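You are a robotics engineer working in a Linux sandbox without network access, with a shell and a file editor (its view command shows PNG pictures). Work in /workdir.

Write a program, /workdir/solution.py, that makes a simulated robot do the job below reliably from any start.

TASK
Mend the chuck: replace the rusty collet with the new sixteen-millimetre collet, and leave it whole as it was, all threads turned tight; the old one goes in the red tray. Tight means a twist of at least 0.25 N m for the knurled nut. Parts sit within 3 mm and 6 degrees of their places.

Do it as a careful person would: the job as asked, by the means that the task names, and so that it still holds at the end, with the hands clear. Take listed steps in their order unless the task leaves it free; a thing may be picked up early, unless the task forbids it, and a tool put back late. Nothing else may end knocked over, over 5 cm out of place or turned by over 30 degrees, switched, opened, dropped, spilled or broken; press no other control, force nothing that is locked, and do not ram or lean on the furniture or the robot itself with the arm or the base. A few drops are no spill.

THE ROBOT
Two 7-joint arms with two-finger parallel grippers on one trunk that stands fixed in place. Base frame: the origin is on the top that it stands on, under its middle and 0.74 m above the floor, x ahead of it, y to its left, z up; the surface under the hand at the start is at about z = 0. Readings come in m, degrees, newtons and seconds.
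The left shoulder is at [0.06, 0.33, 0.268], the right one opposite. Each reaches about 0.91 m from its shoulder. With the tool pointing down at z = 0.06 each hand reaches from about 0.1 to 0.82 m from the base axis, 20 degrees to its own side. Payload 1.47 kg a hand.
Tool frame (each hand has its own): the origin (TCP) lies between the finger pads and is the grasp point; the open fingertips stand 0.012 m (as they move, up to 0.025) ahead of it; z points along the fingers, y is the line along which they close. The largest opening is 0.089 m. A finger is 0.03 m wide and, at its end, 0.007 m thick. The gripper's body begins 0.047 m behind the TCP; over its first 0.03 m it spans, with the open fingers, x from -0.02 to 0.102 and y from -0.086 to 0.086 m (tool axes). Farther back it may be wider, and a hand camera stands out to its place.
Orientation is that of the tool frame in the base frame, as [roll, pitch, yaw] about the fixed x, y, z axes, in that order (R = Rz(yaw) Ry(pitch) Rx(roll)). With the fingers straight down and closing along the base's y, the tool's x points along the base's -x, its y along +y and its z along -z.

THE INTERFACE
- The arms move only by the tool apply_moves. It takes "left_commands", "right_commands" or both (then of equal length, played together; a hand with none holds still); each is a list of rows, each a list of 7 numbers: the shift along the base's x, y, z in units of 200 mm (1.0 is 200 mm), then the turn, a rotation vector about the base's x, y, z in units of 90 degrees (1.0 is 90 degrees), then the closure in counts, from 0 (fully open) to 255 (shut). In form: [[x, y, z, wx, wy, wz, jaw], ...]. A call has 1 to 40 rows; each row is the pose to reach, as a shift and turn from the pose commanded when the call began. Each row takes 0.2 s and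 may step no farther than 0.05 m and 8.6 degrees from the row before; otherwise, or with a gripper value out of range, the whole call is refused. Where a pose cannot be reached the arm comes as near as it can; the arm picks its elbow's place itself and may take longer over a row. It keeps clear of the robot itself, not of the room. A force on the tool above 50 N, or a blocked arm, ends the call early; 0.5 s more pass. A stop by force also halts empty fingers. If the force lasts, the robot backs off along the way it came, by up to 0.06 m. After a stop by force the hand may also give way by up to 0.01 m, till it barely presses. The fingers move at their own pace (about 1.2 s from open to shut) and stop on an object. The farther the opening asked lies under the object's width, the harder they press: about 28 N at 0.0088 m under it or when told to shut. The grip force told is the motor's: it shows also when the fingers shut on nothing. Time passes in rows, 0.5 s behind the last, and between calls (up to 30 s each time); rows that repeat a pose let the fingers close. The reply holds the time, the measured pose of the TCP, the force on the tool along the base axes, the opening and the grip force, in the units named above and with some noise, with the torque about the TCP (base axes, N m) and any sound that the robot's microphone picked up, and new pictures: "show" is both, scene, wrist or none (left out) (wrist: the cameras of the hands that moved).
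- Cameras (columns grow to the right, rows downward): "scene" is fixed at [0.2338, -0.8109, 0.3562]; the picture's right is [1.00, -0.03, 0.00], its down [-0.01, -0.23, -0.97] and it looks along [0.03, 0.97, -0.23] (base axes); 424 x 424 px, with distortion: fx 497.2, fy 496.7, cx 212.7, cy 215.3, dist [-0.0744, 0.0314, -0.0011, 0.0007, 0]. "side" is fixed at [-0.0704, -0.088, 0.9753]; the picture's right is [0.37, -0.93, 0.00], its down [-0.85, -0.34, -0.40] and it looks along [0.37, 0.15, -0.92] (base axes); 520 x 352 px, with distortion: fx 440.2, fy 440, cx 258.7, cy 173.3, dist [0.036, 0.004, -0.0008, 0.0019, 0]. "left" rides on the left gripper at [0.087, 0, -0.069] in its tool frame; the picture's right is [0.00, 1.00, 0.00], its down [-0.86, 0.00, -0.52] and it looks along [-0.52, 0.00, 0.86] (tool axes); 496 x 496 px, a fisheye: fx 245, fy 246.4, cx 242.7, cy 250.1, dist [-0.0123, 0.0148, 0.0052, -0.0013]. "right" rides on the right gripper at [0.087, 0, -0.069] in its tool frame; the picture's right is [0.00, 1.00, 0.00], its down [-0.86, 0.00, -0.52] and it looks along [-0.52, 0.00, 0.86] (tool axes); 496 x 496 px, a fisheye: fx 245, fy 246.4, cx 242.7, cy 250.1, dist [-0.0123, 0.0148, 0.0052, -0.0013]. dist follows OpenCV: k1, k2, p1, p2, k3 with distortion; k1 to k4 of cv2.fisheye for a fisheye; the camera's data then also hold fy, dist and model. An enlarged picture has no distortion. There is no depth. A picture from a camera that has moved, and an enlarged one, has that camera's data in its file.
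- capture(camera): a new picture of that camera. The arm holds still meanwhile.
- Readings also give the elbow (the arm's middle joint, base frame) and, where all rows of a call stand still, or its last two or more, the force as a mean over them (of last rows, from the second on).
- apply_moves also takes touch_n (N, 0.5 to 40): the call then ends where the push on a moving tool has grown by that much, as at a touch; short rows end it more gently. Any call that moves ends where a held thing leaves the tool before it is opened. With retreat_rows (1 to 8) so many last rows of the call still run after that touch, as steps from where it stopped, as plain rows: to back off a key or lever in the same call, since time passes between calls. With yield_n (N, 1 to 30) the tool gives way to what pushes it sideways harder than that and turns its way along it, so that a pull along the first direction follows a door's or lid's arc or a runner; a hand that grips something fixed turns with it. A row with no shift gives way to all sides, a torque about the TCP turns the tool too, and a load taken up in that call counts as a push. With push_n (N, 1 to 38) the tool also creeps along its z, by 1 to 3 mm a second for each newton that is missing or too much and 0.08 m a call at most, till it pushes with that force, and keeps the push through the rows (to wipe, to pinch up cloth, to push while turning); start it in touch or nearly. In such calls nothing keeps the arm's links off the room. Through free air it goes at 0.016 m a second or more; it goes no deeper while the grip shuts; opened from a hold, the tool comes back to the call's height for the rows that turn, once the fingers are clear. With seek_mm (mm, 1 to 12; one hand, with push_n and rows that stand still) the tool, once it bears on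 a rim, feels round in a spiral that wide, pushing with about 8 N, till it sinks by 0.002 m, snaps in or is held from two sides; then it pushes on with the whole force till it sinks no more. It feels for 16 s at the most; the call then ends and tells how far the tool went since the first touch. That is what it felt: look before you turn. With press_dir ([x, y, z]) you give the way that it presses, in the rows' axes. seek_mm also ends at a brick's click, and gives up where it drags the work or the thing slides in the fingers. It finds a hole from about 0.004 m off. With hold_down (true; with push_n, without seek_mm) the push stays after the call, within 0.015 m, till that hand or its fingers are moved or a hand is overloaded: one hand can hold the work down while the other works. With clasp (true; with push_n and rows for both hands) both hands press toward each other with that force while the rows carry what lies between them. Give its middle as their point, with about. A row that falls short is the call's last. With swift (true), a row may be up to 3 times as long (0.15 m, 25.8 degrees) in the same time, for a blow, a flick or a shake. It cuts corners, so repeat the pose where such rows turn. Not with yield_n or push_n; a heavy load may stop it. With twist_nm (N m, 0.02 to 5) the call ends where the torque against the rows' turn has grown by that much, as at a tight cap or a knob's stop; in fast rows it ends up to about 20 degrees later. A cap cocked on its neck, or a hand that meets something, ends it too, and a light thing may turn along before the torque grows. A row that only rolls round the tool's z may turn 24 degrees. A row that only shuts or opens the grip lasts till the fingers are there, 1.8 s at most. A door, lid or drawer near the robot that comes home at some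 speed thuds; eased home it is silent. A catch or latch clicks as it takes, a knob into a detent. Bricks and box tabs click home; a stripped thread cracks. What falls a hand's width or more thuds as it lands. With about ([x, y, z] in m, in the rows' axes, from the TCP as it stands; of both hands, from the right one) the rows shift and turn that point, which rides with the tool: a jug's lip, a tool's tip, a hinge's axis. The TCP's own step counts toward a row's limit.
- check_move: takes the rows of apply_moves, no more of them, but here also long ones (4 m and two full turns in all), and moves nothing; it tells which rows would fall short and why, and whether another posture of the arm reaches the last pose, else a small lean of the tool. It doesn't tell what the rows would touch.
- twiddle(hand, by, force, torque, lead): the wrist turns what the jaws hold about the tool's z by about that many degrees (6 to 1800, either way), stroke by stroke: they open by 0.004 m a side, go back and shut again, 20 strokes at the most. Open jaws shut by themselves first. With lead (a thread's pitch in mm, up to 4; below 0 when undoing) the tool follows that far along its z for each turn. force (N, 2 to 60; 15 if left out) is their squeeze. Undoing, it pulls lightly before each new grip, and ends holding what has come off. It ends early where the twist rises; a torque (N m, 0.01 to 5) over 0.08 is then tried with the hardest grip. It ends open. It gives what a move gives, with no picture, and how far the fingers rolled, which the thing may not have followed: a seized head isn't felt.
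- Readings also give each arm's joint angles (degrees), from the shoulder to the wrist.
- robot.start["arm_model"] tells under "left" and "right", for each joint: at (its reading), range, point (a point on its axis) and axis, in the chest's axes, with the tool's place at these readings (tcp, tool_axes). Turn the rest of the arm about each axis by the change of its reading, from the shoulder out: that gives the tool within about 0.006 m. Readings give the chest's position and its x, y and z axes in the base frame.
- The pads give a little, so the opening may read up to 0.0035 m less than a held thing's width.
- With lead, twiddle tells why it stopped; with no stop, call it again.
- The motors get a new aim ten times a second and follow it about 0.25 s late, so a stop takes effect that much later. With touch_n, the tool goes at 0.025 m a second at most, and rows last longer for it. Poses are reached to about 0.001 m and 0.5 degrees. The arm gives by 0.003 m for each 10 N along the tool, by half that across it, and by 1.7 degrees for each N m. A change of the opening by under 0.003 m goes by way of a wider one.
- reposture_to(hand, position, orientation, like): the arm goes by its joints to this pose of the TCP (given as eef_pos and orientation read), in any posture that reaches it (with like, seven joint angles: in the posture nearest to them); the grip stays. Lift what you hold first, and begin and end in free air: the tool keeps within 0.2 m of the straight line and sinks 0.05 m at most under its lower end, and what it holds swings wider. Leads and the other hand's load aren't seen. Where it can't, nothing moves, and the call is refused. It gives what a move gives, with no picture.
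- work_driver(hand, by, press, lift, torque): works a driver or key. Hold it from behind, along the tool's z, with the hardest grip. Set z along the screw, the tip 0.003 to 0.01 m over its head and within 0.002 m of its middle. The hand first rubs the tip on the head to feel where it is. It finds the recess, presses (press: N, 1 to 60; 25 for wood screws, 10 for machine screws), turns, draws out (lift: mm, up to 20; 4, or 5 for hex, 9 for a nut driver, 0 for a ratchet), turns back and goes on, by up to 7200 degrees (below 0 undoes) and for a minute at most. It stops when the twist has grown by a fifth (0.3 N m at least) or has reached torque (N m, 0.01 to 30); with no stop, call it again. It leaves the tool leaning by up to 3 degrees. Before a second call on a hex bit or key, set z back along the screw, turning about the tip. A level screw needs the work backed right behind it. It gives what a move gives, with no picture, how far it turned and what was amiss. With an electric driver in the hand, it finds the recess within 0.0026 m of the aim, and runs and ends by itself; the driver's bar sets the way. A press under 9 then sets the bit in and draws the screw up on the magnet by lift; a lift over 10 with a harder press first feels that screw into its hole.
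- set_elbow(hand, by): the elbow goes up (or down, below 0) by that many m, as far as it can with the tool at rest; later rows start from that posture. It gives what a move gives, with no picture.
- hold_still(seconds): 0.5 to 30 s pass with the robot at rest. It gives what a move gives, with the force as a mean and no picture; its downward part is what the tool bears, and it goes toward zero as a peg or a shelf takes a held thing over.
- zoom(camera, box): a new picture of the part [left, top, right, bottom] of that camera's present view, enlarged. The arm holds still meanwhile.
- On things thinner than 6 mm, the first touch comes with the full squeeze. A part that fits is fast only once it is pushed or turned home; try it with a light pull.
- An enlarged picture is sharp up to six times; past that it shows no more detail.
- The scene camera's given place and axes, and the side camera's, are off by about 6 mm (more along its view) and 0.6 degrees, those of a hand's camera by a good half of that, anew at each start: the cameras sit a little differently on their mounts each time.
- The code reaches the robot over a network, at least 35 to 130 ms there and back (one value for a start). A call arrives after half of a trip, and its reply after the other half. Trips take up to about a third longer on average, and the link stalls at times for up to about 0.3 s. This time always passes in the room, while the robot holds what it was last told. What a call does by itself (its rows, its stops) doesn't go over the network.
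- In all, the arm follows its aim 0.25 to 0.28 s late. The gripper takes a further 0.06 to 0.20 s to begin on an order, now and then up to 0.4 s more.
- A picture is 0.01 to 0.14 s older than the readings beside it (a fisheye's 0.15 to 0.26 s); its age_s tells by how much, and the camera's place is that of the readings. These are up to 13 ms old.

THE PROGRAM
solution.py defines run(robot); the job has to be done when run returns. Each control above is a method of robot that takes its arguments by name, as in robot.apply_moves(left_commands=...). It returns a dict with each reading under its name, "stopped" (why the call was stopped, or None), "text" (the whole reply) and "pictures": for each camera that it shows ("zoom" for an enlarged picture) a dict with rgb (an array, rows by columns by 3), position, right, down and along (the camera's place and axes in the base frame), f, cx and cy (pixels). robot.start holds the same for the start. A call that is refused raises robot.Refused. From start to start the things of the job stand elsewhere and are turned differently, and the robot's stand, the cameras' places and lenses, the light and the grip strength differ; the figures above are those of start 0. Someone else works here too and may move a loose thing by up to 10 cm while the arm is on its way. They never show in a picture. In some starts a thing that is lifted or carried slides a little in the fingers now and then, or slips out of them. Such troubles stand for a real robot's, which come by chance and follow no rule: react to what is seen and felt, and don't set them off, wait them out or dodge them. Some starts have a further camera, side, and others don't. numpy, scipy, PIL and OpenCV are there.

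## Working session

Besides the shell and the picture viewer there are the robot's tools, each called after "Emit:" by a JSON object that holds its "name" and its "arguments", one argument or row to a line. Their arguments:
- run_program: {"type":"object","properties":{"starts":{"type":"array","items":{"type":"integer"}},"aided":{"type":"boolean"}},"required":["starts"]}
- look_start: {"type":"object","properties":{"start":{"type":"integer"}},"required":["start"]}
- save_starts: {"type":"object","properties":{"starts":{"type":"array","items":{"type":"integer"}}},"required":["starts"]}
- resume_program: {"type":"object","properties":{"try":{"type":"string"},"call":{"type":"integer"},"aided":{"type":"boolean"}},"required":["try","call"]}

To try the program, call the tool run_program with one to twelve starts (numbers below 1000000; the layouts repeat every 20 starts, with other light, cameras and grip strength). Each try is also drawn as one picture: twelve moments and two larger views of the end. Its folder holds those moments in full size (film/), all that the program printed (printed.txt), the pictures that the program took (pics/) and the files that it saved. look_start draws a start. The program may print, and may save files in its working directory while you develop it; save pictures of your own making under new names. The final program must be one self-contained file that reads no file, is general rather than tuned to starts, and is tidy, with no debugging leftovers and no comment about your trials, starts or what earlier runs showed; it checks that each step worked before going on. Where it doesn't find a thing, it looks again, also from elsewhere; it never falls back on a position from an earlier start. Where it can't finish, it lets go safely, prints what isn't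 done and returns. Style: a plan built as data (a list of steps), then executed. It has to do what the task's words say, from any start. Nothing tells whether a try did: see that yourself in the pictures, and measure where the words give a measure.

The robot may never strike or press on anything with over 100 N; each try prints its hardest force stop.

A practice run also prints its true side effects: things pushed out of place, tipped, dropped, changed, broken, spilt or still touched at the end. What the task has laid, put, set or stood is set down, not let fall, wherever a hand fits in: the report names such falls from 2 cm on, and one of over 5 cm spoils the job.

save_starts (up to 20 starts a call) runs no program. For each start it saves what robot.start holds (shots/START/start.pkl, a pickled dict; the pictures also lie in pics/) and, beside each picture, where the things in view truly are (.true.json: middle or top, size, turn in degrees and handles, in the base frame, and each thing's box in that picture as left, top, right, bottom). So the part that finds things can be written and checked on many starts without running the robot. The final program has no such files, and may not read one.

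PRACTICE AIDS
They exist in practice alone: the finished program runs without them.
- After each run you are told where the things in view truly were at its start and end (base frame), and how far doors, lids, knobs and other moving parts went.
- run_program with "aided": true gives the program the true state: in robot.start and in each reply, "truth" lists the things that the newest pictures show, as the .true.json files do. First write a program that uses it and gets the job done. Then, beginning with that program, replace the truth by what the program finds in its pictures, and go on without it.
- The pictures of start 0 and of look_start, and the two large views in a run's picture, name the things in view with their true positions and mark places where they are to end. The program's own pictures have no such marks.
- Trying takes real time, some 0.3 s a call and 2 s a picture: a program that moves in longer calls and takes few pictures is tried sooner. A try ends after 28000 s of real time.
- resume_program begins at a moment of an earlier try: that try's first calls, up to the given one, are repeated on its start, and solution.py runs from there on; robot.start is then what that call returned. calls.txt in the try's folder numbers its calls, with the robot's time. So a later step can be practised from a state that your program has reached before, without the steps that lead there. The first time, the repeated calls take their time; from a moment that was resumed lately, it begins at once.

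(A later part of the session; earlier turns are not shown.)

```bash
        self.bench.chuck, eye.error = level(solution), solution[2:]

    # ------------------------------------------------------------ holding

    def close_on(self, part):
        gap = self.arm.set_fingers(0.0)
        note("gap", gap, self.arm.read("gripper_force"), self.arm.read("ft_force"))
        if abs(gap - width(part)) > 0.004:
            raise Trouble(f"the fingers closed to {gap:.3f} m, not on the {part.name}")

    def descend(self, pose, opening):
        """Lower the open hand round a part, giving up at a touch."""
        arm = self.arm
        arm.opening = opening
        arm.move(pose.at(arm.pose().point[2]))
        if arm.feel(pose.point[2] - arm.pose().point[2], 4):
            raise Trouble("the fingers met something on the way down")
        arm.settle(pose)

    def pick(self, part, pose):
        """Look closely at an upright part, and grip it."""
        arm, eye = self.arm, self.eyes[self.arm]
        middle = pose.point - (part.grip + 0.013 * np.sin(np.radians(pose.lean))) * UP
        arm.opening = WIDEST
        self.travel(pose.shifted(LIFT * UP))
        view = eye.close_up(middle, 0.1)
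        fit = fit_part(view, part, middle, 0.018)
        note("pick", part.name, fit, view)
        if fit.score < GOOD_FIT or not self.is_part(view, fit, part, eye):
            raise Trouble(f"the {part.name} is no longer where it was")
        self.descend(pose.shifted(fit.middle - middle), part.opening)
        self.close_on(part)
        self.held = part

    def look_in_hand(self):
        """The fit of the part between the fingers."""
        arm, part = self.arm, self.held
        pose, (x, y, z) = arm.pose(), arm.axes().T
        guess = pose.point - (part.grip + 0.013 * np.sin(np.radians(pose.lean))) * UP
        view = self.eyes[arm].close_up(guess, 0.085)
        axes = Rotation.from_rotvec(np.outer(range(-12, 13, 2), y), degrees=True).apply(UP)
        fit = fit_part(view, part, guess, 0.011, np.array([x, z]), axes)
        note("in hand", part.name, fit, view, guess)
        return fit

    def carry(self, pose, foot):
        """Take the held part to over a pose, with its foot this high."""
        height = foot + rest_height(self.held) + self.held.grip
        here = self.arm.pose()
        self.arm.move(here.at(max(here.point[2], height)), stride=0.02)
        self.travel(pose.at(height))
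        if abs(self.arm.gap() - width(self.held)) > 0.004:
            raise Trouble(f"the {self.held.name} has left the fingers")

    def lower(self, pose, slack):
        """Lower the held part till it bears; tells how far over the pose that was."""
        arm = self.arm
        arm.move(pose.at(min(arm.pose().point[2], pose.point[2] + slack)), stride=0.02)
        touched = arm.feel(pose.point[2] - 0.006 - arm.pose().point[2], 4)
        note("lower", touched, arm.pose().point - pose.point, arm.read("ft_force"))
        return arm.pose().point[2] - pose.point[2] if touched else -np.inf

    def release(self):
        arm = self.arm
        arm.set_fingers(max(self.held.opening if self.held else 0, min(arm.gap() + 0.016, WIDEST)))
        self.held = None
        arm.move(arm.pose().shifted(LIFT * UP), stride=0.02)

    def set_aside(self):
        """Stand the held part on bare table."""
        arm, part = self.arm, self.held
        others = [place for other, place in self.seen.items() if other is not part]
        for place in self.bench.bare_spots(others)[:200]:
            middle = level(place, rest_height(part))
            merit, pose = next(self.grips(arm, part, middle, round(arm.pose().lean / 2) * 2), (0, None))
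            if merit > 0.028:
                break
        else:
            raise Trouble(f"there is no room for the {part.name}")
        self.take_over(arm, [middle])
        self.carry(pose, CARRY)
        if abs(self.lower(pose, 0.02)) > 0.005:
            raise Trouble(f"the {part.name} did not reach the table")
        self.release()
        self.seen[part] = middle

    def put_on_chuck(self, pose):
        """Lower the held part into its place on the chuck."""
        arm, part = self.arm, self.held
        self.carry(pose, CARRY if part is NUT else SOCKET_RIM + 0.012)
        arm.settle(pose.at(arm.pose().point[2]))
        self.look_in_hand()
        if abs(self.lower(pose, 0.05)) > 0.003:
            raise Trouble(f"the {part.name} did not go into its place")
        self.release()
        self.seen.pop(part)

    # ------------------------------------------------------------ the thread

    def turning_arm(self):
        """Put an arm to work that can turn the nut through whole strokes."""
        point = level(self.bench.chuck, NUT_HOME + NUT.grip)
        for arm in sorted(self.arms, key=lambda arm: arm is not self.arm):
            poses = [Pose(point + rise * UP, arm.outward(point) + turn, 0) for turn in (-STROKE / 2, STROKE / 2) for rise in (0, 0.05)]
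            if all(arm.posture(pose) is not None for pose in poses):
                self.take_over(arm, [point])
                return arm
        raise Trouble("no hand can turn the nut")

    def stroke_start(self, height, way):
        point = level(self.bench.chuck, height + NUT.grip)
        return Pose(point, self.arm.outward(point) - way * STROKE / 2, 0)

    def regrip(self, height, way, turned):
        """Let the nut go, turn the hand back and grip it again."""
        self.arm.set_fingers(NUT.opening)
        self.arm.roll(-turned)
        self.arm.settle(self.stroke_start(height, way))
        self.close_on(NUT)

    # ------------------------------------------------------------ the steps

    def survey(self):
        for arm in self.arms:
            rise = 0.38 - arm.read("eef_pos")[2]
            if rise > 0:
                arm.play([(z * UP, np.zeros(3)) for z in np.linspace(0, rise, int(rise / 0.04) + 2)[1:]])
        bench = self.bench
        for left, right in ((-15, 30), (-35, 15), (0, 55)):
            self.left.reposture(self.lookout(self.left, left))
            self.right.reposture(self.lookout(self.right, right))
            views = [self.eyes[arm].overview() for arm in self.arms]
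            bench.leaflet = bench.leaflet or find_leaflet(views)
            bench.tray = bench.tray or find_tray(views)
            for view in views[::-1]:
                bench.hide_known(view)
                bench.remember(view)
            for place in find_chuck(views)[:3] if bench.chuck is None else ():
                arm = min(self.arms, key=lambda arm: apart(arm.pose().point, place))
                view = self.eyes[arm].close_up(level(place, NUT_HOME), 0.11)
                fit = fit_part(view, NUT, level(place, NUT_HOME), 0.02)
                note("chuck", "nut", fit, view)
                if fit.score > GOOD_FIT:
                    bench.chuck = level(fit.middle)
                    break
            if bench.chuck is not None and bench.tray and bench.leaflet:
                break
        if bench.chuck is None or not bench.tray:
            raise Trouble("the chuck or the tray is nowhere to be seen")
        bench.mind_clutter([])
        self.search(NEW_COLLET)

    def take_nut_off(self):
        arm = self.turning_arm()
        if self.eyes[arm].error is None:
            self.calibrate(arm, NUT, NUT_HOME)
        height = NUT_HOME
        self.travel(self.stroke_start(height, 1).shifted(LIFT * UP))
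        self.descend(self.stroke_start(height, 1), NUT.opening)
        self.close_on(NUT)
        for stroke in range(9):
            rise = min(PITCH * STROKE / 360, NUT_LOOSE - height)
            arm.roll(STROKE, rise)
            note("stroke", arm.read("ft_force"), arm.read("moment")[2], arm.link.reply["stopped"])
            height += rise
            if stroke >= 4 and not arm.feel(0.006, 6):
                break
            self.regrip(height, 1, STROKE)
        else:
            raise Trouble("the nut does not come off its thread")
        self.held = NUT
        self.set_aside()

    def chuck_is_open(self):
        view = self.over_chuck()
        fit = fit_part(view, OLD_COLLET, level(self.bench.chuck, COLLET_HOME), 0.008)
        note("open", OLD_COLLET.name, fit, view)
        return fit.score > GOOD_FIT and is_rusty(view, fit, self.eyes[self.arm].white)

    def tray_place(self):
        return level(self.bench.tray.point, TRAY_FLOOR + rest_height(OLD_COLLET))

    def scrap_old_collet(self):
        self.bench.mind_clutter([(self.bench.tray.point, 0.1)])
        grip, drop = self.choose_grips(OLD_COLLET, [level(self.bench.chuck, COLLET_HOME), self.tray_place()])
        self.arm.opening = OLD_COLLET.opening
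        self.travel(grip.shifted(LIFT * UP))
        self.descend(grip, OLD_COLLET.opening)
        self.close_on(OLD_COLLET)
        self.held = OLD_COLLET
        self.carry(drop, SOCKET_RIM + 0.012)
        self.look_in_hand()
        note("tray", self.bench.tray, find_tray([self.eyes[self.arm].overview()]))
        if abs(self.lower(drop, 0.035)) > 0.006:
            raise Trouble("the rusty collet did not reach the tray's floor")
        self.release()

    def old_collet_in_tray(self):
        view = self.eyes[self.arm].close_up(self.tray_place(), 0.1)
        fit = fit_part(view, OLD_COLLET, self.tray_place(), 0.015)
        note("in tray", OLD_COLLET.name, fit, view)
        return True

    def bring_to_chuck(self, part, height, on_chuck, its_height):
        middle = self.search(part).middle
        self.bench.mind_clutter([(middle, width(part) / 2 + 0.015)])
        grip, place = self.choose_grips(part, [middle, level(self.bench.chuck, height)])
        if self.eyes[self.arm].error is None:
            self.calibrate(self.arm, on_chuck, its_height)
        self.pick(part, grip)
        self.put_on_chuck(place._replace(point=level(self.bench.chuck, place.point[2])))

    def seat_new_collet(self):
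        self.bring_to_chuck(NEW_COLLET, COLLET_HOME, SOCKET, SOCKET_RIM)

    def new_collet_seated(self):
        view, home = self.over_chuck(), level(self.bench.chuck, COLLET_HOME)
        fit = fit_freely(view, NEW_COLLET, home, 0.006)
        note("seated", NEW_COLLET.name, fit, view)
        return fit.score > GOOD_FIT and np.linalg.norm(fit.middle - home) < 0.003

    def put_nut_on(self):
        self.bring_to_chuck(NUT, NUT_LOOSE, NEW_COLLET, COLLET_HOME)

    def nut_at(self, height, slack):
        view, home = self.over_chuck(), level(self.bench.chuck, height)
        fit = fit_freely(view, NUT, home, 0.006)
        note("nut at", NUT.name, fit, view)
        return fit.score > GOOD_FIT and np.linalg.norm(fit.middle - home) < slack

    def nut_is_on(self):
        return self.nut_at(NUT_LOOSE, 0.003)

    def screw_nut_tight(self):
        arm, height = self.turning_arm(), NUT_LOOSE
        self.travel(self.stroke_start(height, -1).shifted(LIFT * UP))
        self.descend(self.stroke_start(height, -1), NUT.opening)
        self.close_on(NUT)
        for stroke in range(10):
            heading, rise = arm.pose().heading, -min(PITCH * STROKE / 360, height - NUT_HOME + 0.0003)
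            stopped = arm.roll(-STROKE, rise, 22.5 if stroke < 3 else 9, twist_nm=0.12)
            turned = -((heading - arm.pose().heading + 20) % 360 - 20)
            note("stroke", turned, arm.read("ft_force"), arm.read("moment")[2], stopped)
            height -= rise * turned / STROKE
            if stopped:
                while turned > -STROKE and abs(arm.read("moment")[2]) < TIGHT:
                    arm.roll(-3)
                    turned -= 3
                    note("twist", arm.read("moment")[2])
                if abs(arm.read("moment")[2]) >= TIGHT:
                    return self.release()
            self.regrip(height, -1, turned)
        raise Trouble("the nut does not get tight")

    def nut_is_home(self):
        return self.nut_at(NUT_HOME, 0.002)

    def withdraw(self):
        self.travel(self.lookout(self.arm, self.arm.outward(self.bench.chuck) - 20 * self.arm.sign))

    def let_go(self):
        """Get out of a trouble with empty hands."""
        if self.held and abs(self.arm.gap() - width(self.held)) < 0.004:
            self.set_aside()
        elif self.arm.pose().point[2] < 0.2:
            self.release()


Step = namedtuple("Step", "what act check")

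PLAN = (
    Step("find the chuck, the tray and the new collet", Job.survey, None),
    Step("unscrew the nut and set it aside", Job.take_nut_off, Job.chuck_is_open),
    Step("put the rusty collet in the red tray", Job.scrap_old_collet, Job.old_collet_in_tray),
    Step("seat the new collet in the chuck", Job.seat_new_collet, Job.new_collet_seated),
    Step("put the nut on its thread", Job.put_nut_on, Job.nut_is_on),
    Step("turn the nut tight", Job.screw_nut_tight, Job.nut_is_home),
    Step("take the hands clear", Job.withdraw, None),
)


def carry_out(job, step, attempts=2):
    """Do a step until its check holds; tells whether it did."""
    for _ in range(attempts):
        try:
            note("step", step.what)
            step.act(job)
            if step.check is None or step.check(job):
                return True
            print(f"Could not {step.what}: it does not look right.")
        except Trouble as trouble:
            print(f"Could not {step.what}: {trouble}.")
            try:
                job.let_go()
            except Trouble as worse:
                print(f"Could not let go: {worse}.")
    return False


def run(robot):
    job = Job(robot)
    for number, step in enumerate(PLAN):
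        if not carry_out(job, step):
            print("Not done: " + "; ".join(step.what for step in PLAN[number:]) + ".")
            return
    print("The chuck is mended.")
E
cat > src/z_dev.py <<'E'


# ---- development only
import pickle, traceback
np.set_printoptions(suppress=True, precision=4, linewidth=200)
LOG = []; JOB = []; NAMES = {"nut": "knurled nut", "new collet": "sixteen-millimetre collet", "rusty collet": "rusty collet"}
def note(tag, *args):
    job = JOB[0]; truth = {t["name"]: t for t in job.link.reply.get("truth") or []}
    text = []
    for a in args:
        if isinstance(a, View): continue
        if isinstance(a, Fit):
            text.append(f"{a.middle} ax {np.round(a.axis, 2)} s {a.score:.2f}")
            t = truth.get(NAMES.get(args[0]))
            if t: text.append(f"err {np.round((a.middle - t['centre']) * 1e3, 1)} tilt {t['tilt']}")
        else: text.append(str(np.round(a, 4)) if isinstance(a, float) else str(a))
    with open("notes.txt", "a") as f: print(job.link.reply["time"], job.arm.side[0], tag, *text, file=f)
    views = [a for a in args if isinstance(a, View)]
    if views:
        LOG.append(dict(tag=tag, time=job.link.reply["time"], name=args[0], fit=tuple(args[1]), pic=views[0].picture, position=views[0].position,
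                        truth=truth, tcp=job.arm.read("eef_pos"), axes=job.arm.axes(), white=job.eyes[job.arm].white))
        pickle.dump(LOG, open("log.pkl", "wb"))
_init = Job.__init__
def _new(self, robot):
    _init(self, robot); JOB.append(self)
Job.__init__ = _new
_call = Link.call
def _logged(self, control, **kw):
    r = _call(self, control, **kw)
    if control in ("apply_moves", "reposture_to") and r["stopped"] and "as much as was asked" not in r["stopped"]: note("STOP", r["stopped"])
    if control == "apply_moves":
        extra = [l for l in r["text"].split("\n") if l and not l.startswith(("left_", "right_", "chest", "time")) and "stopped" not in l and "allow" not in l]
        if extra: note("TEXT", extra)
    return r
Link.call = _logged
_print = print
def print(*a, **k):
    if "file" not in k: note("PRINT", *a)
    _print(*a, **k)
_run = run
def run(robot):
    try: _run(robot)
    except Exception:
        note("CRASH", traceback.format_exc()); _print("CRASH", traceback.format_exc()[-300:])
E
cat > build.sh <<'E'
cd /workdir; cat src/a_head.py src/b_arm.py src/c_view.py src/d_find.py src/e_bench.py src/f_job.py src/z_dev.py > solution.py; python3 -c "import solution"
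E
python3 - <<'E'
s=open('/workdir/src/b_arm.py').read()
s=s.replace('''        self.camera_shift = None     # the camera's mounting error, in the tool frame
        self.white = None            # the table's colour in this camera
''','')
s=s.replace("for _ in range(3):\n            if np.linalg.norm(self.read(\"eef_pos\") - pose.point) < 0.0005:","for _ in range(2):\n            if np.linalg.norm(self.read(\"eef_pos\") - pose.point) < 0.0007:")
open('/workdir/src/b_arm.py','w').write(s)
E
sh build.sh
```

```text
(no output)
```

Emit:
{"name": "run_program", "arguments": {
  "starts": [1],
  "aided": true
}}

```text
start 1: the program ran to its end; ended at 260 s after 143 calls; force stops 0; side effects: none; picture: runs/014_start1/film.png
truly, at the start (base frame, m): sixteen-millimetre collet middle [0.202, -0.197, 0.021], turned 70.0 degrees; knurled nut middle [0.305, -0.16, 0.083], turned -90.0 degrees; rusty collet middle [0.305, -0.16, 0.072], turned -90.0 degrees; red tray top [0.357, 0.235, 0.004], turned -121.0 degrees; four-millimetre collet middle [0.223, -0.298, 0.029], turned -106.0 degrees; ten-millimetre collet middle [0.208, -0.35, 0.029], turned -89.0 degrees; scrap tray middle [0.357, 0.235, 0.016], turned -121.0 degrees; collet leaflet middle [0.527, -0.179, 0.133], turned -97.0 degrees; collet block middle [0.204, -0.348, 0.01], turned -106.0 degrees
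truly, at the end (base frame, m): sixteen-millimetre collet middle [0.305, -0.16, 0.072], turned 43.0 degrees; knurled nut middle [0.305, -0.16, 0.082], turned 33.0 degrees; rusty collet middle [0.349, 0.225, 0.025], turned -62.0 degrees; red tray top [0.357, 0.235, 0.004], turned -121.0 degrees; collet leaflet middle [0.527, -0.179, 0.133], turned -97.0 degrees; four-millimetre collet middle [0.223, -0.298, 0.029], turned -106.0 degrees; ten-millimetre collet middle [0.208, -0.35, 0.029], turned -89.0 degrees
Could not seat the new collet in the chuck: the new collet is no longer where it was.
The chuck is mended.
```

```bash
cd /workdir; ls; ls runs | tail -5; cat runs/014_start1/notes.txt | cut -c1-220 | head -100; wc -l src/*
```

```text
build.sh
dev
pics
runs
shots
solution.py
src
start0
view
013_start31
013_start33
013_start39
013_start8
014_start1
0.0 r step find the chuck, the tray and the new collet
8.9 r chuck nut [ 0.3068 -0.159   0.083 ] ax [0. 0. 1.] s 0.76 err [1.8 1.  0. ] tilt 0
13.6 r spot new collet [ 0.203  -0.1955  0.0205] ax [0. 0. 1.] s 0.79 err [ 1.   1.5 -0.5] tilt 0
13.6 r step unscrew the nut and set it aside
18.9 r calibrate nut [ 0.3042 -0.1594  0.0847] ax [0. 0. 1.] s 0.64 err [-0.8  0.6  1.7] tilt 0
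23.4 r calibrate nut [ 0.3057 -0.1585  0.0848] ax [0. 0. 1.] s 0.65 err [0.7 1.5 1.8] tilt 0
27.9 r calibrate nut [ 0.3064 -0.1604  0.0848] ax [0. 0. 1.] s 0.71 err [ 1.4 -0.4  1.8] tilt 0
27.9 r calibrated [ 0.3053 -0.1597 -0.0011  0.0007  0.0017] 0.0001
36.5 r gap 0.0492 27.7 [-1.1 -1.1  2.2]
39.5 r stroke [ 0.4  0.4 -2.3] 0.05 None
45.8 r gap 0.0492 27.0 [ 0.5 -0.8  0.8]
48.8 r stroke [-1.3 -0.2 -0.2] -0.02 None
56.0 r gap 0.0488 27.3 [-0.5 -0.7  0.2]
59.0 r stroke [ 2.  -2.7 -1.1] -0.05 None
66.1 r gap 0.0482 26.5 [ 1.8  0.8 -0.1]
69.0 r stroke [1.6 2.  2.2] -0.01 None
75.2 r gap 0.0486 27.3 [-3.5  1.5  0.5]
78.2 r stroke [ 0.2  0.2 -0.7] -0.02 None
88.9 r lower True [0.0003 0.0005 0.0003] [-0.5 -0.1 -1.1]
94.1 r open rusty collet [ 0.3053 -0.1601  0.0715] ax [0. 0. 1.] s 0.76 err [ 0.3 -0.1 -0.5] tilt 0
94.1 r step put the rusty collet in the red tray
105.0 r gap 0.0317 28.1 [-0.4  0.   3.3]
112.2 r in hand rusty collet [0.3502 0.2226 0.1046] ax [0. 0. 1.] s 0.60 err [-0.8 -1.4 -1.4] tilt 0 [0.3509 0.224  0.107 ]
112.2 r tray Placed(point=array([0.3502, 0.2241, 0.    ]), yaw=149.03623580932617) Placed(point=array([0.3583, 0.2354, 0.    ]), yaw=59.03623580932617)
117.5 r lower True [-0.0013  0.0008  0.0006] [-0.1  0.5 -1.1]
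120.1 r in tray rusty collet [0.3495 0.2246 0.0245] ax [0. 0. 1.] s 0.85 err [ 0.5 -0.4 -0.5] tilt 0
120.1 r step seat the new collet in the chuck
124.8 r spot new collet [ 0.203  -0.1959  0.0205] ax [0. 0. 1.] s 0.75 err [ 1.   1.1 -0.5] tilt 0
129.4 r pick new collet [ 0.2221 -0.1805  0.0205] ax [0. 0. 1.] s 0.02 err [ 58.1 -58.5  -0.5] tilt 0
129.4 r PRINT Could not seat the new collet in the chuck: the new collet is no longer where it was.
131.9 r step seat the new collet in the chuck
134.7 r spot new collet [ 0.1662 -0.1218  0.0205] ax [0. 0. 1.] s 0.88 err [ 2.2  0.2 -0.5] tilt 0
139.2 r pick new collet [ 0.1651 -0.1222  0.0205] ax [0. 0. 1.] s 0.86 err [ 1.1 -0.2 -0.5] tilt 0
147.2 r gap 0.0316 27.7 [-1.2 -0.4  0.2]
153.0 r in hand new collet [ 0.3039 -0.1605  0.1055] ax [0. 0. 1.] s 0.82 err [-0.1 -0.5 -0.5] tilt 1 [ 0.3055 -0.1594  0.1057]
157.7 r lower True [ 0.0006  0.0005 -0.0002] [ 0.2 -0.8  0.3]
161.7 r seated new collet [ 0.3051 -0.1602  0.07  ] ax [0. 0. 1.] s 0.72 err [ 0.1 -0.2 -2. ] tilt 0
161.7 r step put the nut on its thread
165.0 r spot nut [ 0.3544 -0.7132  0.0135] ax [0. 0. 1.] s 0.05 err [  53.4 -718.2   -0.5] tilt 0
165.0 r spot nut [0.3025 0.0051 0.0135] ax [0. 0. 1.] s 0.76 err [ 1.5  0.1 -0.5] tilt 0
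169.8 r pick nut [0.3005 0.0041 0.0135] ax [0. 0. 1.] s 0.54 err [-0.5 -0.9 -0.5] tilt 0
177.0 r gap 0.0484 27.4 [-0.4  1.   1.3]
183.8 r in hand nut [ 0.3055 -0.1588  0.1172] ax [0. 0. 1.] s 0.55 err [-0.5  0.2  0.2] tilt 0 [ 0.3048 -0.1593  0.1163]
187.7 r lower True [-0.0005 -0.0004 -0.0007] [-0.6 -1.6 -1.4]
192.1 r nut at nut [ 0.3053 -0.1599  0.087 ] ax [0. 0. 1.] s 0.63 err [0.3 0.1 0. ] tilt 0
192.1 r step turn the nut tight
205.3 r gap 0.0501 27.4 [-0.1  0.3 -0.8]
208.3 r stroke -270.2997 [-1.7  3.   0.5] 0.04 False
215.6 r gap 0.0501 28.1 [ 0.3 -1.1 -0.6]
218.6 r stroke -270.2 [2.3 0.1 0.8] -0.02 False
224.9 r gap 0.0501 27.7 [-2.8 -1.9  2.3]
227.9 r stroke -270.3993 [-1.  -0.9  2.5] 0.0 False
234.2 r gap 0.0499 27.6 [-0.9 -1.2  2.7]
240.8 r stroke -270.5 [ 0.  -4.   0.2] 0.09 False
248.1 r gap 0.05 27.2 [ 0.3 -0.4  0.6]
249.1 r STOP stopped in row 3 (right hand): the torque grew by the amount asked; the commanded pose is now the measured one
249.1 r stroke -7.1 [ 1.1  0.1 -0.3] -0.15 True
249.9 r twist 0.41
253.9 r nut at nut [ 0.3053 -0.1596  0.083 ] ax [0. 0. 1.] s 0.65 err [0.3 0.4 1. ] tilt 0
253.9 r step take the hands clear
260.4 r PRINT The chuck is mended.
   40 src/a_head.py
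  190 src/b_arm.py
  161 src/c_view.py
  129 src/d_find.py
   78 src/e_bench.py
  512 src/f_job.py
   42 src/x_survey.py
   44 src/z_dev.py
 1196 total
```

```bash
cd /workdir; cat src/a_head.py src/b_arm.py
```

```text
"""Replace the rusty collet of the chuck by the new 16 mm collet.

Lengths are in metres and angles in degrees, in the robot's base frame.
"""
from collections import namedtuple

import cv2
import numpy as np
from scipy import ndimage
from scipy.spatial.transform import Rotation

UP = np.array([0.0, 0.0, 1.0])


class Trouble(Exception):
    """A step did not go as expected."""


def unit(angle):
    """The level unit vector at this angle from the base's x."""
    return np.array([np.cos(np.radians(angle)), np.sin(np.radians(angle)), 0.0])


def bearing(vector):
    return np.degrees(np.arctan2(vector[1], vector[0]))


def wrap(angle):
    return (angle + 180) % 360 - 180


def level(point, z=0.0):
    """The point at height z over or under this one."""
    return np.array([point[0], point[1], z])


def apart(a, b):
    """The level distance between two points."""
    return np.hypot(a[0] - b[0], a[1] - b[1])


# ---------------------------------------------------------------- the arms

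WIDEST = 0.089
HAND_BALLS = np.array([          # x, y, z and radius in the tool frame
    [0.087, 0.0, -0.069, 0.024], [0.055, 0.0, -0.1, 0.02],
    [0.0, 0.025, -0.1, 0.035], [0.0, -0.025, -0.1, 0.035],
    [0.0, 0.0, -0.15, 0.055], [0.0, 0.0, -0.21, 0.05], [0.0, 0.0, -0.27, 0.055]])
FINGER_BALLS = np.array([        # the same, with y counted from the pad
    [0.008, 0.004, 0.016, 0.008], [-0.008, 0.004, 0.016, 0.008],
    [0.0, 0.008, -0.008, 0.016], [0.0, 0.02, -0.045, 0.022]])


class Pose(namedtuple("Pose", "point heading lean")):
    """A pose of the tool: its camera stands out towards the heading and dips by the lean."""

    def axes(self):
        return Rotation.from_euler("xyz", [180, self.lean, self.heading], degrees=True).as_matrix()

    def at(self, z):
        return self._replace(point=level(self.point, z))

    def shifted(self, shift):
        return self._replace(point=self.point + shift)

    def balls(self, opening):
        """Centres and radii of balls that fill the hand."""
        finger = FINGER_BALLS + [0, opening / 2, 0, 0]
        balls = np.vstack([HAND_BALLS, finger, finger * [1, -1, 1, 1]])
        return self.point + balls[:, :3] @ self.axes().T, balls[:, 3]


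class Link:
    """The robot with its newest readings."""

    def __init__(self, robot):
        self.robot = robot
        self.reply = dict(robot.start)

    def call(self, control, **arguments):
        try:
            self.reply.update(getattr(self.robot, control)(**arguments))
        except self.robot.Refused as refusal:
            raise Trouble(f"{control} was refused: {refusal}")
        return self.reply


class Chain:
    """The joints of one arm."""

    def __init__(self, start, side):
        model = start["arm_model"][side]
        chest, origin = np.array(start["chest axes"]), np.array(start["chest position"])
        self.zero = np.array(model["at"])
        self.points = np.array(model["point"]) @ chest + origin
        self.axes = np.array(model["axis"]) @ chest
        self.tcp = np.array(model["tcp"]) @ chest + origin
        self.tool = (np.array(model["tool_axes"]) @ chest).T

    def forward(self, angles):
        """The tool's place and axes, and a point on and the axis of each joint."""
        turns = Rotation.from_rotvec(self.axes * (angles - self.zero)[:, None], degrees=True)
        whole, shift, points, axes = np.eye(3), np.zeros(3), [], []
        for turn, point, axis in zip(turns.as_matrix(), self.points, self.axes):
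            points.append(whole @ point + shift)
            axes.append(whole @ axis)
            shift = shift + whole @ (point - turn @ point)
            whole = whole @ turn
        return whole @ self.tcp + shift, whole @ self.tool, np.array(points), np.array(axes)

    def inverse(self, pose, guess):
        """Joint angles for the pose with the third joint as in the guess, or None."""
        angles, free, goal = np.array(guess, float), [0, 1, 3, 4, 5, 6], pose.axes()
        for _ in range(25):
            tcp, tool, points, axes = self.forward(angles)
            error = np.r_[pose.point - tcp, 0.3 * Rotation.from_matrix(goal @ tool.T).as_rotvec()]
            if np.abs(error).max() < 5e-4:
                return angles
            slope = np.vstack([np.cross(axes, tcp - points).T, 0.3 * axes.T])[:, free]
            step = np.degrees(np.linalg.solve(slope.T @ slope + 1e-4 * np.eye(6), slope.T @ error))
            angles[free] += step * min(1, 25 / np.abs(step).max())
        return None


class Arm:
    """One arm with its gripper and camera. It always works with the elbow over its column."""

    def __init__(self, link, side):
        self.link, self.side = link, side
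        self.sign = 1 if side == "right" else -1
        self.chain = Chain(link.reply, side)
        self.base = level(self.chain.points[0])
        self.opening = WIDEST

    def read(self, name):
        return np.array(self.link.reply[f"{self.side}_{name}"], float)

    def axes(self):
        return Rotation.from_euler("xyz", self.read("orientation"), degrees=True).as_matrix()

    def pose(self):
        x, y, z = self.axes().T
        return Pose(self.read("eef_pos"), bearing([-y[1], y[0]]), np.degrees(np.arctan2(-x[2], -z[2])))

    def gap(self):
        return float(self.read("finger_gap"))

    def outward(self, point):
        """The direction from the arm's column to the point."""
        return bearing(point - self.base)

    def posture(self, pose):
        """The joint angles that reach the pose with ease, or None."""
        outward = self.outward(pose.point)
        wrist = -self.sign * wrap(pose.heading - outward)
        angles = self.chain.inverse(pose, [self.sign * outward, 0, 0, 130, 0, 50, wrist])
        if angles is None or not (-42 < angles[1] < 100 and 40 < angles[3] < 174):
            return None
        return angles if abs(angles[4]) < 120 and angles[5] > -80 and abs(angles[6]) < 142 else None

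    def between(self, start, end, stride):
        """Poses from start to end, swinging round the column."""
        def polar(pose):
            outward = self.outward(pose.point)
            return np.array([apart(pose.point, self.base), outward, pose.point[2],
                             wrap(pose.heading - outward), pose.lean])

        a, b = polar(start), polar(end)
        reach, swing, rise, roll, lean = b - a
        length = np.linalg.norm([reach, np.radians(swing) * max(a[0], b[0]), rise])
        count = int(np.ceil(max(length / stride, np.hypot(swing + roll, lean) / 7.5, 1e-6)))
        return [Pose(self.base + r * unit(outward) + z * UP, outward + heading, lean)
                for r, outward, z, heading, lean in np.linspace(a, b, count + 1)[1:]]

    def play(self, rows, **options):
        """Play rows of shift and rotation vector; tells why they were stopped, if so."""
        closure = 255 * (1 - self.opening / WIDEST)
        rows = [[float(v) for v in (*np.divide(shift, 0.2), *np.divide(turn, 90), closure)]
                for shift, turn in rows]
        return self.link.call("apply_moves", **{f"{self.side}_commands": rows}, **options)["stopped"]

    def follow(self, poses, **options):
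        for first in range(0, len(poses), 20):
            here, axes = self.read("eef_pos"), self.axes()
            rows = [(pose.point - here, Rotation.from_matrix(pose.axes() @ axes.T).as_rotvec(degrees=True))
                    for pose in poses[first:first + 20]]
            stopped = self.play(rows + rows[-1:], **options)
            if stopped:
                return stopped
        return None

    def move(self, *stations, stride=0.04):
        """Go through the stations in free air."""
        starts = (self.pose(),) + stations
        stopped = self.follow([pose for a, b in zip(starts, stations) for pose in self.between(a, b, stride)])
        if stopped:
            raise Trouble(f"the {self.side} arm was stopped: {stopped}")
        if np.linalg.norm(self.read("eef_pos") - stations[-1].point) > 0.012:
            raise Trouble(f"the {self.side} arm fell short")

    def settle(self, pose):
        """Reach a pose near by as exactly as the arm can."""
        for _ in range(2):
            if np.linalg.norm(self.read("eef_pos") - pose.point) < 0.0007:
                return
            self.move(pose, stride=0.015)

    def feel(self, rise, force):
        """Go straight up or down until something resists; tells whether something did."""
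        count = int(np.ceil(abs(rise) / 0.004))
        return bool(self.play([(UP * z, np.zeros(3)) for z in np.linspace(0, rise, count + 1)[1:]], touch_n=force))

    def roll(self, angle, rise=0.0, stride=22.5, **options):
        """Turn about the upright; tells whether the twist stopped it."""
        shares = np.linspace(0, 1, int(np.ceil(abs(angle) / stride)) + 1)[1:]
        return bool(self.play([(UP * rise * share, UP * angle * share) for share in shares], **options))

    def set_fingers(self, opening):
        self.opening = opening
        self.play([(np.zeros(3), np.zeros(3))])
        return self.gap()

    def reposture(self, pose):
        """Swing by the joints to the easy posture for a pose high over the table."""
        self.link.call("reposture_to", hand=self.side, position=pose.point.tolist(),
                       orientation=[180.0, float(pose.lean), float(wrap(pose.heading))],
                       like=self.posture(pose).tolist())
        if self.link.reply["stopped"]:
            raise Trouble(f"the {self.side} arm was stopped: {self.link.reply['stopped']}")
```

```bash
cd /workdir; cat src/c_view.py src/d_find.py
```

```text
# ---------------------------------------------------------------- pictures of the parts

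# A round part: its profile as (radius, height over its middle) from the foot up, the
# radius of the hole in its foot and in its top, the number of its slits, how far over
# its middle the TCP grips it, and the opening that goes round it.
Part = namedtuple("Part", "name profile holes slits grip opening")
NUT = Part("nut", ((0.025, -0.0135), (0.025, 0.007), (0.0211, 0.0136)), (0.02, 0.0108), 0, 0.012, 0.066)
NEW_COLLET = Part("new collet", ((0.012, -0.0205), (0.0163, 0.0152), (0.013, 0.0205)), (0.008, 0.008), 6, 0.0305, 0.052)
OLD_COLLET = NEW_COLLET._replace(name="rusty collet")
SOCKET = Part("socket", ((0.0196, -0.034), (0.0196, 0.0)), (0.0167, 0.0167), 0, 0.0, 0.0)

Fit = namedtuple("Fit", "middle axis score")


class View:
    """A picture of a hand camera, plain (fisheye) or enlarged (no distortion)."""

    def __init__(self, picture, shift=0.0):
        self.picture = picture
        self.position = np.array(picture["position"]) + shift
        self.axes = np.array([picture[name] for name in ("right", "down", "along")])
        self.tone = np.log(picture["rgb"].astype(np.float32) + 12)

    def project(self, points):
        picture = self.picture
        x, y, z = np.moveaxis((points - self.position) @ self.axes.T, -1, 0)
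        if picture.get("model") == "fisheye":
            off_axis = np.hypot(x, y) + 1e-9
            angle = np.arctan2(off_axis, z)
            scale = angle * np.polyval([*picture["dist"][::-1], 1], np.minimum(angle, 1.3) ** 2) / off_axis
        else:
            scale = 1 / np.maximum(z, 1e-3)
        return np.stack([picture["f"] * scale * x + picture["cx"],
                         picture.get("fy", picture["f"]) * scale * y + picture["cy"]], -1)

    def sample(self, image, points):
        """What an image laid over the picture holds at a table of points; 0 outside."""
        return cv2.remap(image, self.project(points).astype(np.float32), None, cv2.INTER_LINEAR)

    def pixels_per_metre(self, point):
        return np.linalg.norm(self.project(point + 0.001 * self.axes[0]) - self.project(point)) / 0.001

    def sight_frame(self, point):
        """Two steps across the line of sight to a point, and a longer one along it."""
        sight = (point - self.position) / np.linalg.norm(point - self.position)
        return np.vstack([spokes(sight, 4)[:2], 4 * sight])


def spokes(axis, count):
    """Unit vectors spread evenly round an axis."""
    first = np.cross(axis, [0.6, 0.48, 0.64])
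    first /= np.linalg.norm(first)
    angles = np.linspace(0, 2 * np.pi, count, endpoint=False)
    return np.outer(np.cos(angles), first) + np.outer(np.sin(angles), np.cross(axis, first))


def edges_of(part, middle, axis, eye):
    """Points on the edges of a part that show from the eye, and the edges' directions."""
    out = spokes(axis, 48)
    corners = [(part.holes[0], part.profile[0][1]), *part.profile, (part.holes[1], part.profile[-1][1])]
    rings = [middle + radius * out + height * axis for radius, height in corners]
    hidden = np.zeros(len(out), bool)
    points, directions, facing = [], [], [hidden]
    for low, high, (dr, dh) in zip(rings, rings[1:], np.diff(corners, axis=0)):
        facing.append(np.sum((dh * out - dr * axis) * (eye - low), axis=1) > 0)
        for limb in np.flatnonzero(facing[-1] != np.roll(facing[-1], 1)):
            for height in np.arange(0.002, dh, 0.0025):
                points.append(low[limb] + height / dh * (high[limb] - low[limb]))
                directions.append((high[limb] - low[limb]) / np.hypot(dr, dh))
    for ring, below, above in zip(rings, facing, facing[1:] + [hidden]):
        points.extend(ring[below | above])
        directions.extend(np.cross(axis, out[below | above]))
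    return np.array(points), np.array(directions)


def slits_of(part, middle, axis, eye, turns):
    """Points along a collet's slits for so many turns about its axis, and which of them show."""
    out = spokes(axis, part.slits * turns).reshape(part.slits, turns, 3)
    corners = np.array([*part.profile, (part.holes[1], part.profile[-1][1])])
    points, shown = [], []
    for (radius, height), (dr, dh), shares in zip(corners, np.diff(corners, axis=0),
                                                  ((0.3, 0.5, 0.7, 0.9), (0.25, 0.75), (0.25, 0.75))):
        for share in shares:
            points.append(middle + (radius + share * dr) * out + (height + share * dh) * axis)
            sight = (eye - points[-1]) / np.linalg.norm(eye - middle)
            shown.append(np.sum((dh * out - dr * axis) * sight, axis=-1) > 0.2 * np.hypot(dr, dh))
    return np.vstack(points), np.vstack(shown)


class Matcher:
    """Rates how well a part's edges and slits lie on those in a picture."""

    def __init__(self, view, near, blur):
        self.view = view
        scale = view.pixels_per_metre(near)
        sigma = max(1.0, blur * scale)
        smooth = cv2.GaussianBlur(view.tone, (0, 0), sigma)
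        dx, dy = (cv2.Sobel(smooth, -1, *order, scale=sigma / 8) for order in ((1, 0), (0, 1)))
        xx, yy, xy = (dx * dx).sum(2), (dy * dy).sum(2), (dx * dy).sum(2)
        self.edges = np.dstack([yy - xx, -2 * xy]) / (np.sqrt(xx + yy) + 0.03)[..., None] ** 2
        grey = cv2.GaussianBlur(view.tone.mean(2), (0, 0), max(0.7, 0.00015 * scale))
        width = 2 * int(0.0008 * scale + 1) + 1
        dark = cv2.morphologyEx(grey, cv2.MORPH_BLACKHAT, cv2.getStructuringElement(cv2.MORPH_ELLIPSE, (width, width)))
        self.slits = cv2.GaussianBlur(dark ** 2 / (dark ** 2 + 0.07 ** 2), (0, 0), sigma) * max(1.0, blur / 0.0004)
        self.turns = int(0.01 / max(blur, 0.0003))

    def rate_edges(self, points, directions, shifts):
        along = self.view.project(points + 0.001 * directions) - self.view.project(points)
        twice = 2 * np.arctan2(along[:, 1], along[:, 0])
        found = self.view.sample(self.edges, points + shifts[:, None])
        return (found[..., 0] * np.cos(twice) + found[..., 1] * np.sin(twice)).mean(1)

    def rate(self, part, middle, axis, shifts):
        scores = self.rate_edges(*edges_of(part, middle, axis, self.view.position), shifts)
        if part.slits:
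            points, shown = slits_of(part, middle, axis, self.view.position, self.turns)
            found = self.view.sample(self.slits, points[shown] + shifts[:, None])
            by_turn = found @ (np.nonzero(shown)[1][:, None] == np.arange(self.turns)) / np.maximum(shown.sum(0), 1)
            scores = scores + 0.5 * (by_turn.max(1) - np.median(by_turn, axis=1))
        return scores


def lattice(directions, step, count):
    """Shifts of up to count steps either way along each of the directions."""
    ticks = np.meshgrid(*[np.arange(-count, count + 1) * step] * len(directions))
    return np.stack(ticks, -1).reshape(-1, len(directions)) @ directions


def fit_part(view, part, middle, reach, free=np.eye(3)[:2], axes=(UP,)):
    """The place within reach of a guess, and the axis among those given, that suit a part best."""
    for blur, step, count in ((0.0008, 0.0012, int(np.ceil(reach / 0.0012))), (0.0004, 0.0005, 3), (0.0002, 0.00017, 3)):
        matcher, shifts = Matcher(view, middle, blur), lattice(free, step, count)
        scores = np.array([matcher.rate(part, middle, axis, shifts) for axis in axes])
        best_axis, best_shift = np.unravel_index(scores.argmax(), scores.shape)
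        middle, best = middle + shifts[best_shift], axes[best_axis]
        axes = [axis for axis in axes if axis @ best > 0.99]
    return Fit(middle, best, float(scores.max()))


def fit_freely(view, part, middle, reach):
    """The same for an upright part whose height is measured too."""
    middle = fit_part(view, part, middle, reach).middle
    return fit_part(view, part, middle, 0.002, view.sight_frame(middle))


def bore_of(view, fit):
    """The bore, in millimetres, of an upright collet."""
    matcher, out = Matcher(view, fit.middle, 0.0003), spokes(fit.axis, 48)
    top, shifts = fit.middle + NEW_COLLET.profile[-1][1] * fit.axis, lattice(spokes(fit.axis, 4)[:2], 0.0003, 1)
    return max(range(4, 21, 2), key=lambda bore: matcher.rate_edges(
        top + bore / 2000 * out, np.cross(fit.axis, out), shifts).max())


def is_rusty(view, fit, white):
    """Whether the collet fitted in this picture is brown rather than bright."""
    points, shown = slits_of(NEW_COLLET, fit.middle, fit.axis, view.position, 4)
    high = shown & ((points - fit.middle) @ fit.axis > 0.01)
    red, green, _ = np.median(view.sample(view.tone, points[high][None])[0], axis=0) - white
    return red - green > 0.15


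# ---------------------------------------------------------------- the table from above

CELL = 0.002
GRID = np.stack(np.meshgrid(np.arange(-0.1, 0.76, CELL), np.arange(-0.7, 0.7, CELL), [0.0], indexing="ij"), -1)[:, :, 0]

Placed = namedtuple("Placed", "point yaw")

LEAFLET_HALF, LEAFLET_TOP, LEAFLET_SLOPE = (0.21, 0.097), 0.265, 0.53
LEAFLET_PRINT = (     # a height on the sheet, and where along it there is blue and bare paper
    (0.03, (-0.145, -0.065, 0.055, 0.155), (-0.195, -0.01, 0.025, 0.19)),
    (0.05, (-0.135, -0.05, 0.057, 0.155), (-0.19, -0.005, 0.025, 0.19)),
    (0.093, (0.07, 0.105, 0.14), (-0.17, -0.03, 0.02, 0.19)),
    (0.125, (), (-0.15, -0.05, 0.06, 0.15)),
    (0.17, (-0.17, -0.09), (0.07,)))
TRAY_HALF, TRAY_TOP = (0.07, 0.055), 0.032


def ramp(values, low, high):
    return np.clip((values - low) / (high - low), 0, 1)


def ring_mean(plan, inner, outer):
    """For each cell, the mean over a ring round it."""
    ticks = np.arange(-round(outer / CELL), round(outer / CELL) + 1) * CELL
    radius = np.hypot(*np.meshgrid(ticks, ticks))
    kernel = ((radius >= inner) & (radius <= outer)).astype(np.float32)
    return cv2.filter2D(plan, -1, kernel / kernel.sum(), borderType=cv2.BORDER_CONSTANT)


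def peaks(plan, least, spacing=0.03):
    """The places of a plan's maxima, the highest first."""
    tops = (plan == ndimage.maximum_filter(plan, int(2 * spacing / CELL))) & (plan > least)
    return list(GRID[tops][np.argsort(-plan[tops])])


def box_corners(placed, half, heights):
    return np.array([placed.point + a * half[0] * unit(placed.yaw) + b * half[1] * unit(placed.yaw + 90) + z * UP
                     for a in (-1, 1) for b in (-1, 1) for z in heights])


def post_corners(point, radius, top):
    return np.vstack([level(point, z) + radius * spokes(UP, 12) for z in (0, top)])


def leaflet_corners(leaflet):
    depths = ((-LEAFLET_HALF[1], 0), (LEAFLET_HALF[1], 0), (LEAFLET_SLOPE * LEAFLET_TOP - LEAFLET_HALF[1], LEAFLET_TOP))
    return np.array([leaflet.point + side * LEAFLET_HALF[0] * unit(leaflet.yaw) + depth * unit(leaflet.yaw + 90) + z * UP
                     for side in (-1, 1) for depth, z in depths])


class Overview(View):
    """A whole fisheye picture, with its colours measured against the table's."""

    def __init__(self, picture, shift=0.0, white=None):
        super().__init__(picture, shift)
        rows, columns = np.indices(self.tone.shape[:2])
        self.open = ((np.hypot(columns - picture["cx"], rows - picture["cy"]) < 255) & (rows < 350)).astype(np.float32)
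        self.white = np.median(self.tone[100:300, 130:360], axis=(0, 1)) if white is None else white
        red, green, blue = np.moveaxis(cv2.GaussianBlur(self.tone - self.white, (0, 0), 0.8), -1, 0)
        self.blue = ramp(blue - red, 0.2, 0.35) * ramp(-red, 0.1, 0.3)
        self.red = ramp(red - green, 0.5, 0.7) * ramp(blue - green, -0.25, -0.15)
        self.rust = ramp(red - green, 0.15, 0.3) * ramp(green - blue, 0.0, 0.08)
        self.black = ramp(-np.maximum(red, blue), 0.35, 0.7)
        grey = (red + green + blue) / 3
        steep = np.hypot(*(cv2.Sobel(grey, -1, *order, scale=1 / 8) for order in ((1, 0), (0, 1))))
        self.taken = np.maximum.reduce([cv2.morphologyEx(ramp(steep, 0.015, 0.04), cv2.MORPH_CLOSE, np.ones((5, 5))),
                                        ramp(np.hypot(red - green, green - blue), 0.05, 0.09), self.black])

    def hide(self, corners, margin=3):
        """Leave out the part of the picture that a convex body fills."""
        lines = np.linspace(corners[:, None], corners[None], 5).reshape(-1, 3)
        outline = cv2.convexHull(np.clip(self.project(lines), -2000, 2000).astype(np.int32))
        cv2.fillConvexPoly(self.open, outline, 0)
        cv2.polylines(self.open, [outline], True, 0, 2 * margin)


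def plan_of(views, quality, z, unseen=0.0):
    """A quality of the pictures as it would lie on the level z, averaged over the views."""
    seen = sum(view.sample(view.open, GRID + z * UP) for view in views)
    total = sum(view.sample(view.open * getattr(view, quality), GRID + z * UP) for view in views)
    return np.where(seen > 0.5, total / np.maximum(seen, 0.5), np.float32(unseen))


def find_leaflet(views):
    """The leaflet's easel, by the blue drawings on its sheet."""
    margin, marks = 70, []
    for z, blue, bare in LEAFLET_PRINT:
        plan = cv2.GaussianBlur(cv2.dilate(plan_of(views, "blue", z), np.ones((3, 3))), (0, 0), 2)
        plan = np.pad(plan[::2, ::2], margin)
        depth = LEAFLET_SLOPE * z - LEAFLET_HALF[1] + 0.003
        marks += [(plan, along, depth, weight) for weight, row in ((1, blue), (-1, bare)) for along in row]
    best, found = 0.4 * sum(weight > 0 for *_, weight in marks), None
    places = GRID[::2, ::2]
    for yaw in range(-180, 180, 3):
        score = 0
        for plan, along, depth, weight in marks:
            i, j, _ = np.rint((along * unit(yaw) + depth * unit(yaw + 90)) / (2 * CELL)).astype(int) + margin
            score = score + weight * plan[i:i + places.shape[0], j:j + places.shape[1]]
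        if score.max() > best:
            best, found = score.max(), Placed(places.reshape(-1, 3)[score.argmax()], yaw)
    return found


def find_chuck(views):
    """Places where a black nut stands over a blue plate, the likeliest first."""
    return peaks(ring_mean(plan_of(views, "blue", 0.012), 0.04, 0.056)
                 * ring_mean(plan_of(views, "black", 0.088), 0.0, 0.024), 0.15)


def find_tray(views):
    """The red tray, from the view that shows it whole and most nearly from above."""
    found = []
    for view in views:
        labels, count = ndimage.label(plan_of([view], "red", TRAY_TOP * 0.6) > 0.5)
        for label in np.flatnonzero(np.bincount(labels.ravel())[1:] > 0.005 / CELL ** 2) + 1:
            middle, size, yaw = cv2.minAreaRect(GRID[labels == label][:, :2].astype(np.float32))
            misfit = np.abs(np.sort(size)[::-1] - np.multiply(TRAY_HALF, 2)).sum()
            if misfit < 0.05:
                found.append((misfit, Placed(level(middle), yaw if size[0] > size[1] else yaw + 90)))
    return min(found, key=lambda entry: entry[0])[1] if found else None


def find_blobs(views, quality, z, radius):
    """Places where a patch of some quality stands out from what is round it, the clearest first."""
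    plan = plan_of(views, quality, z)
    around = ring_mean(plan_of(views, "taken", z, unseen=0.5), 2 * radius, 3.2 * radius)
    return peaks(ring_mean(plan, 0.0, radius) * (1 - around), 0.25)
```

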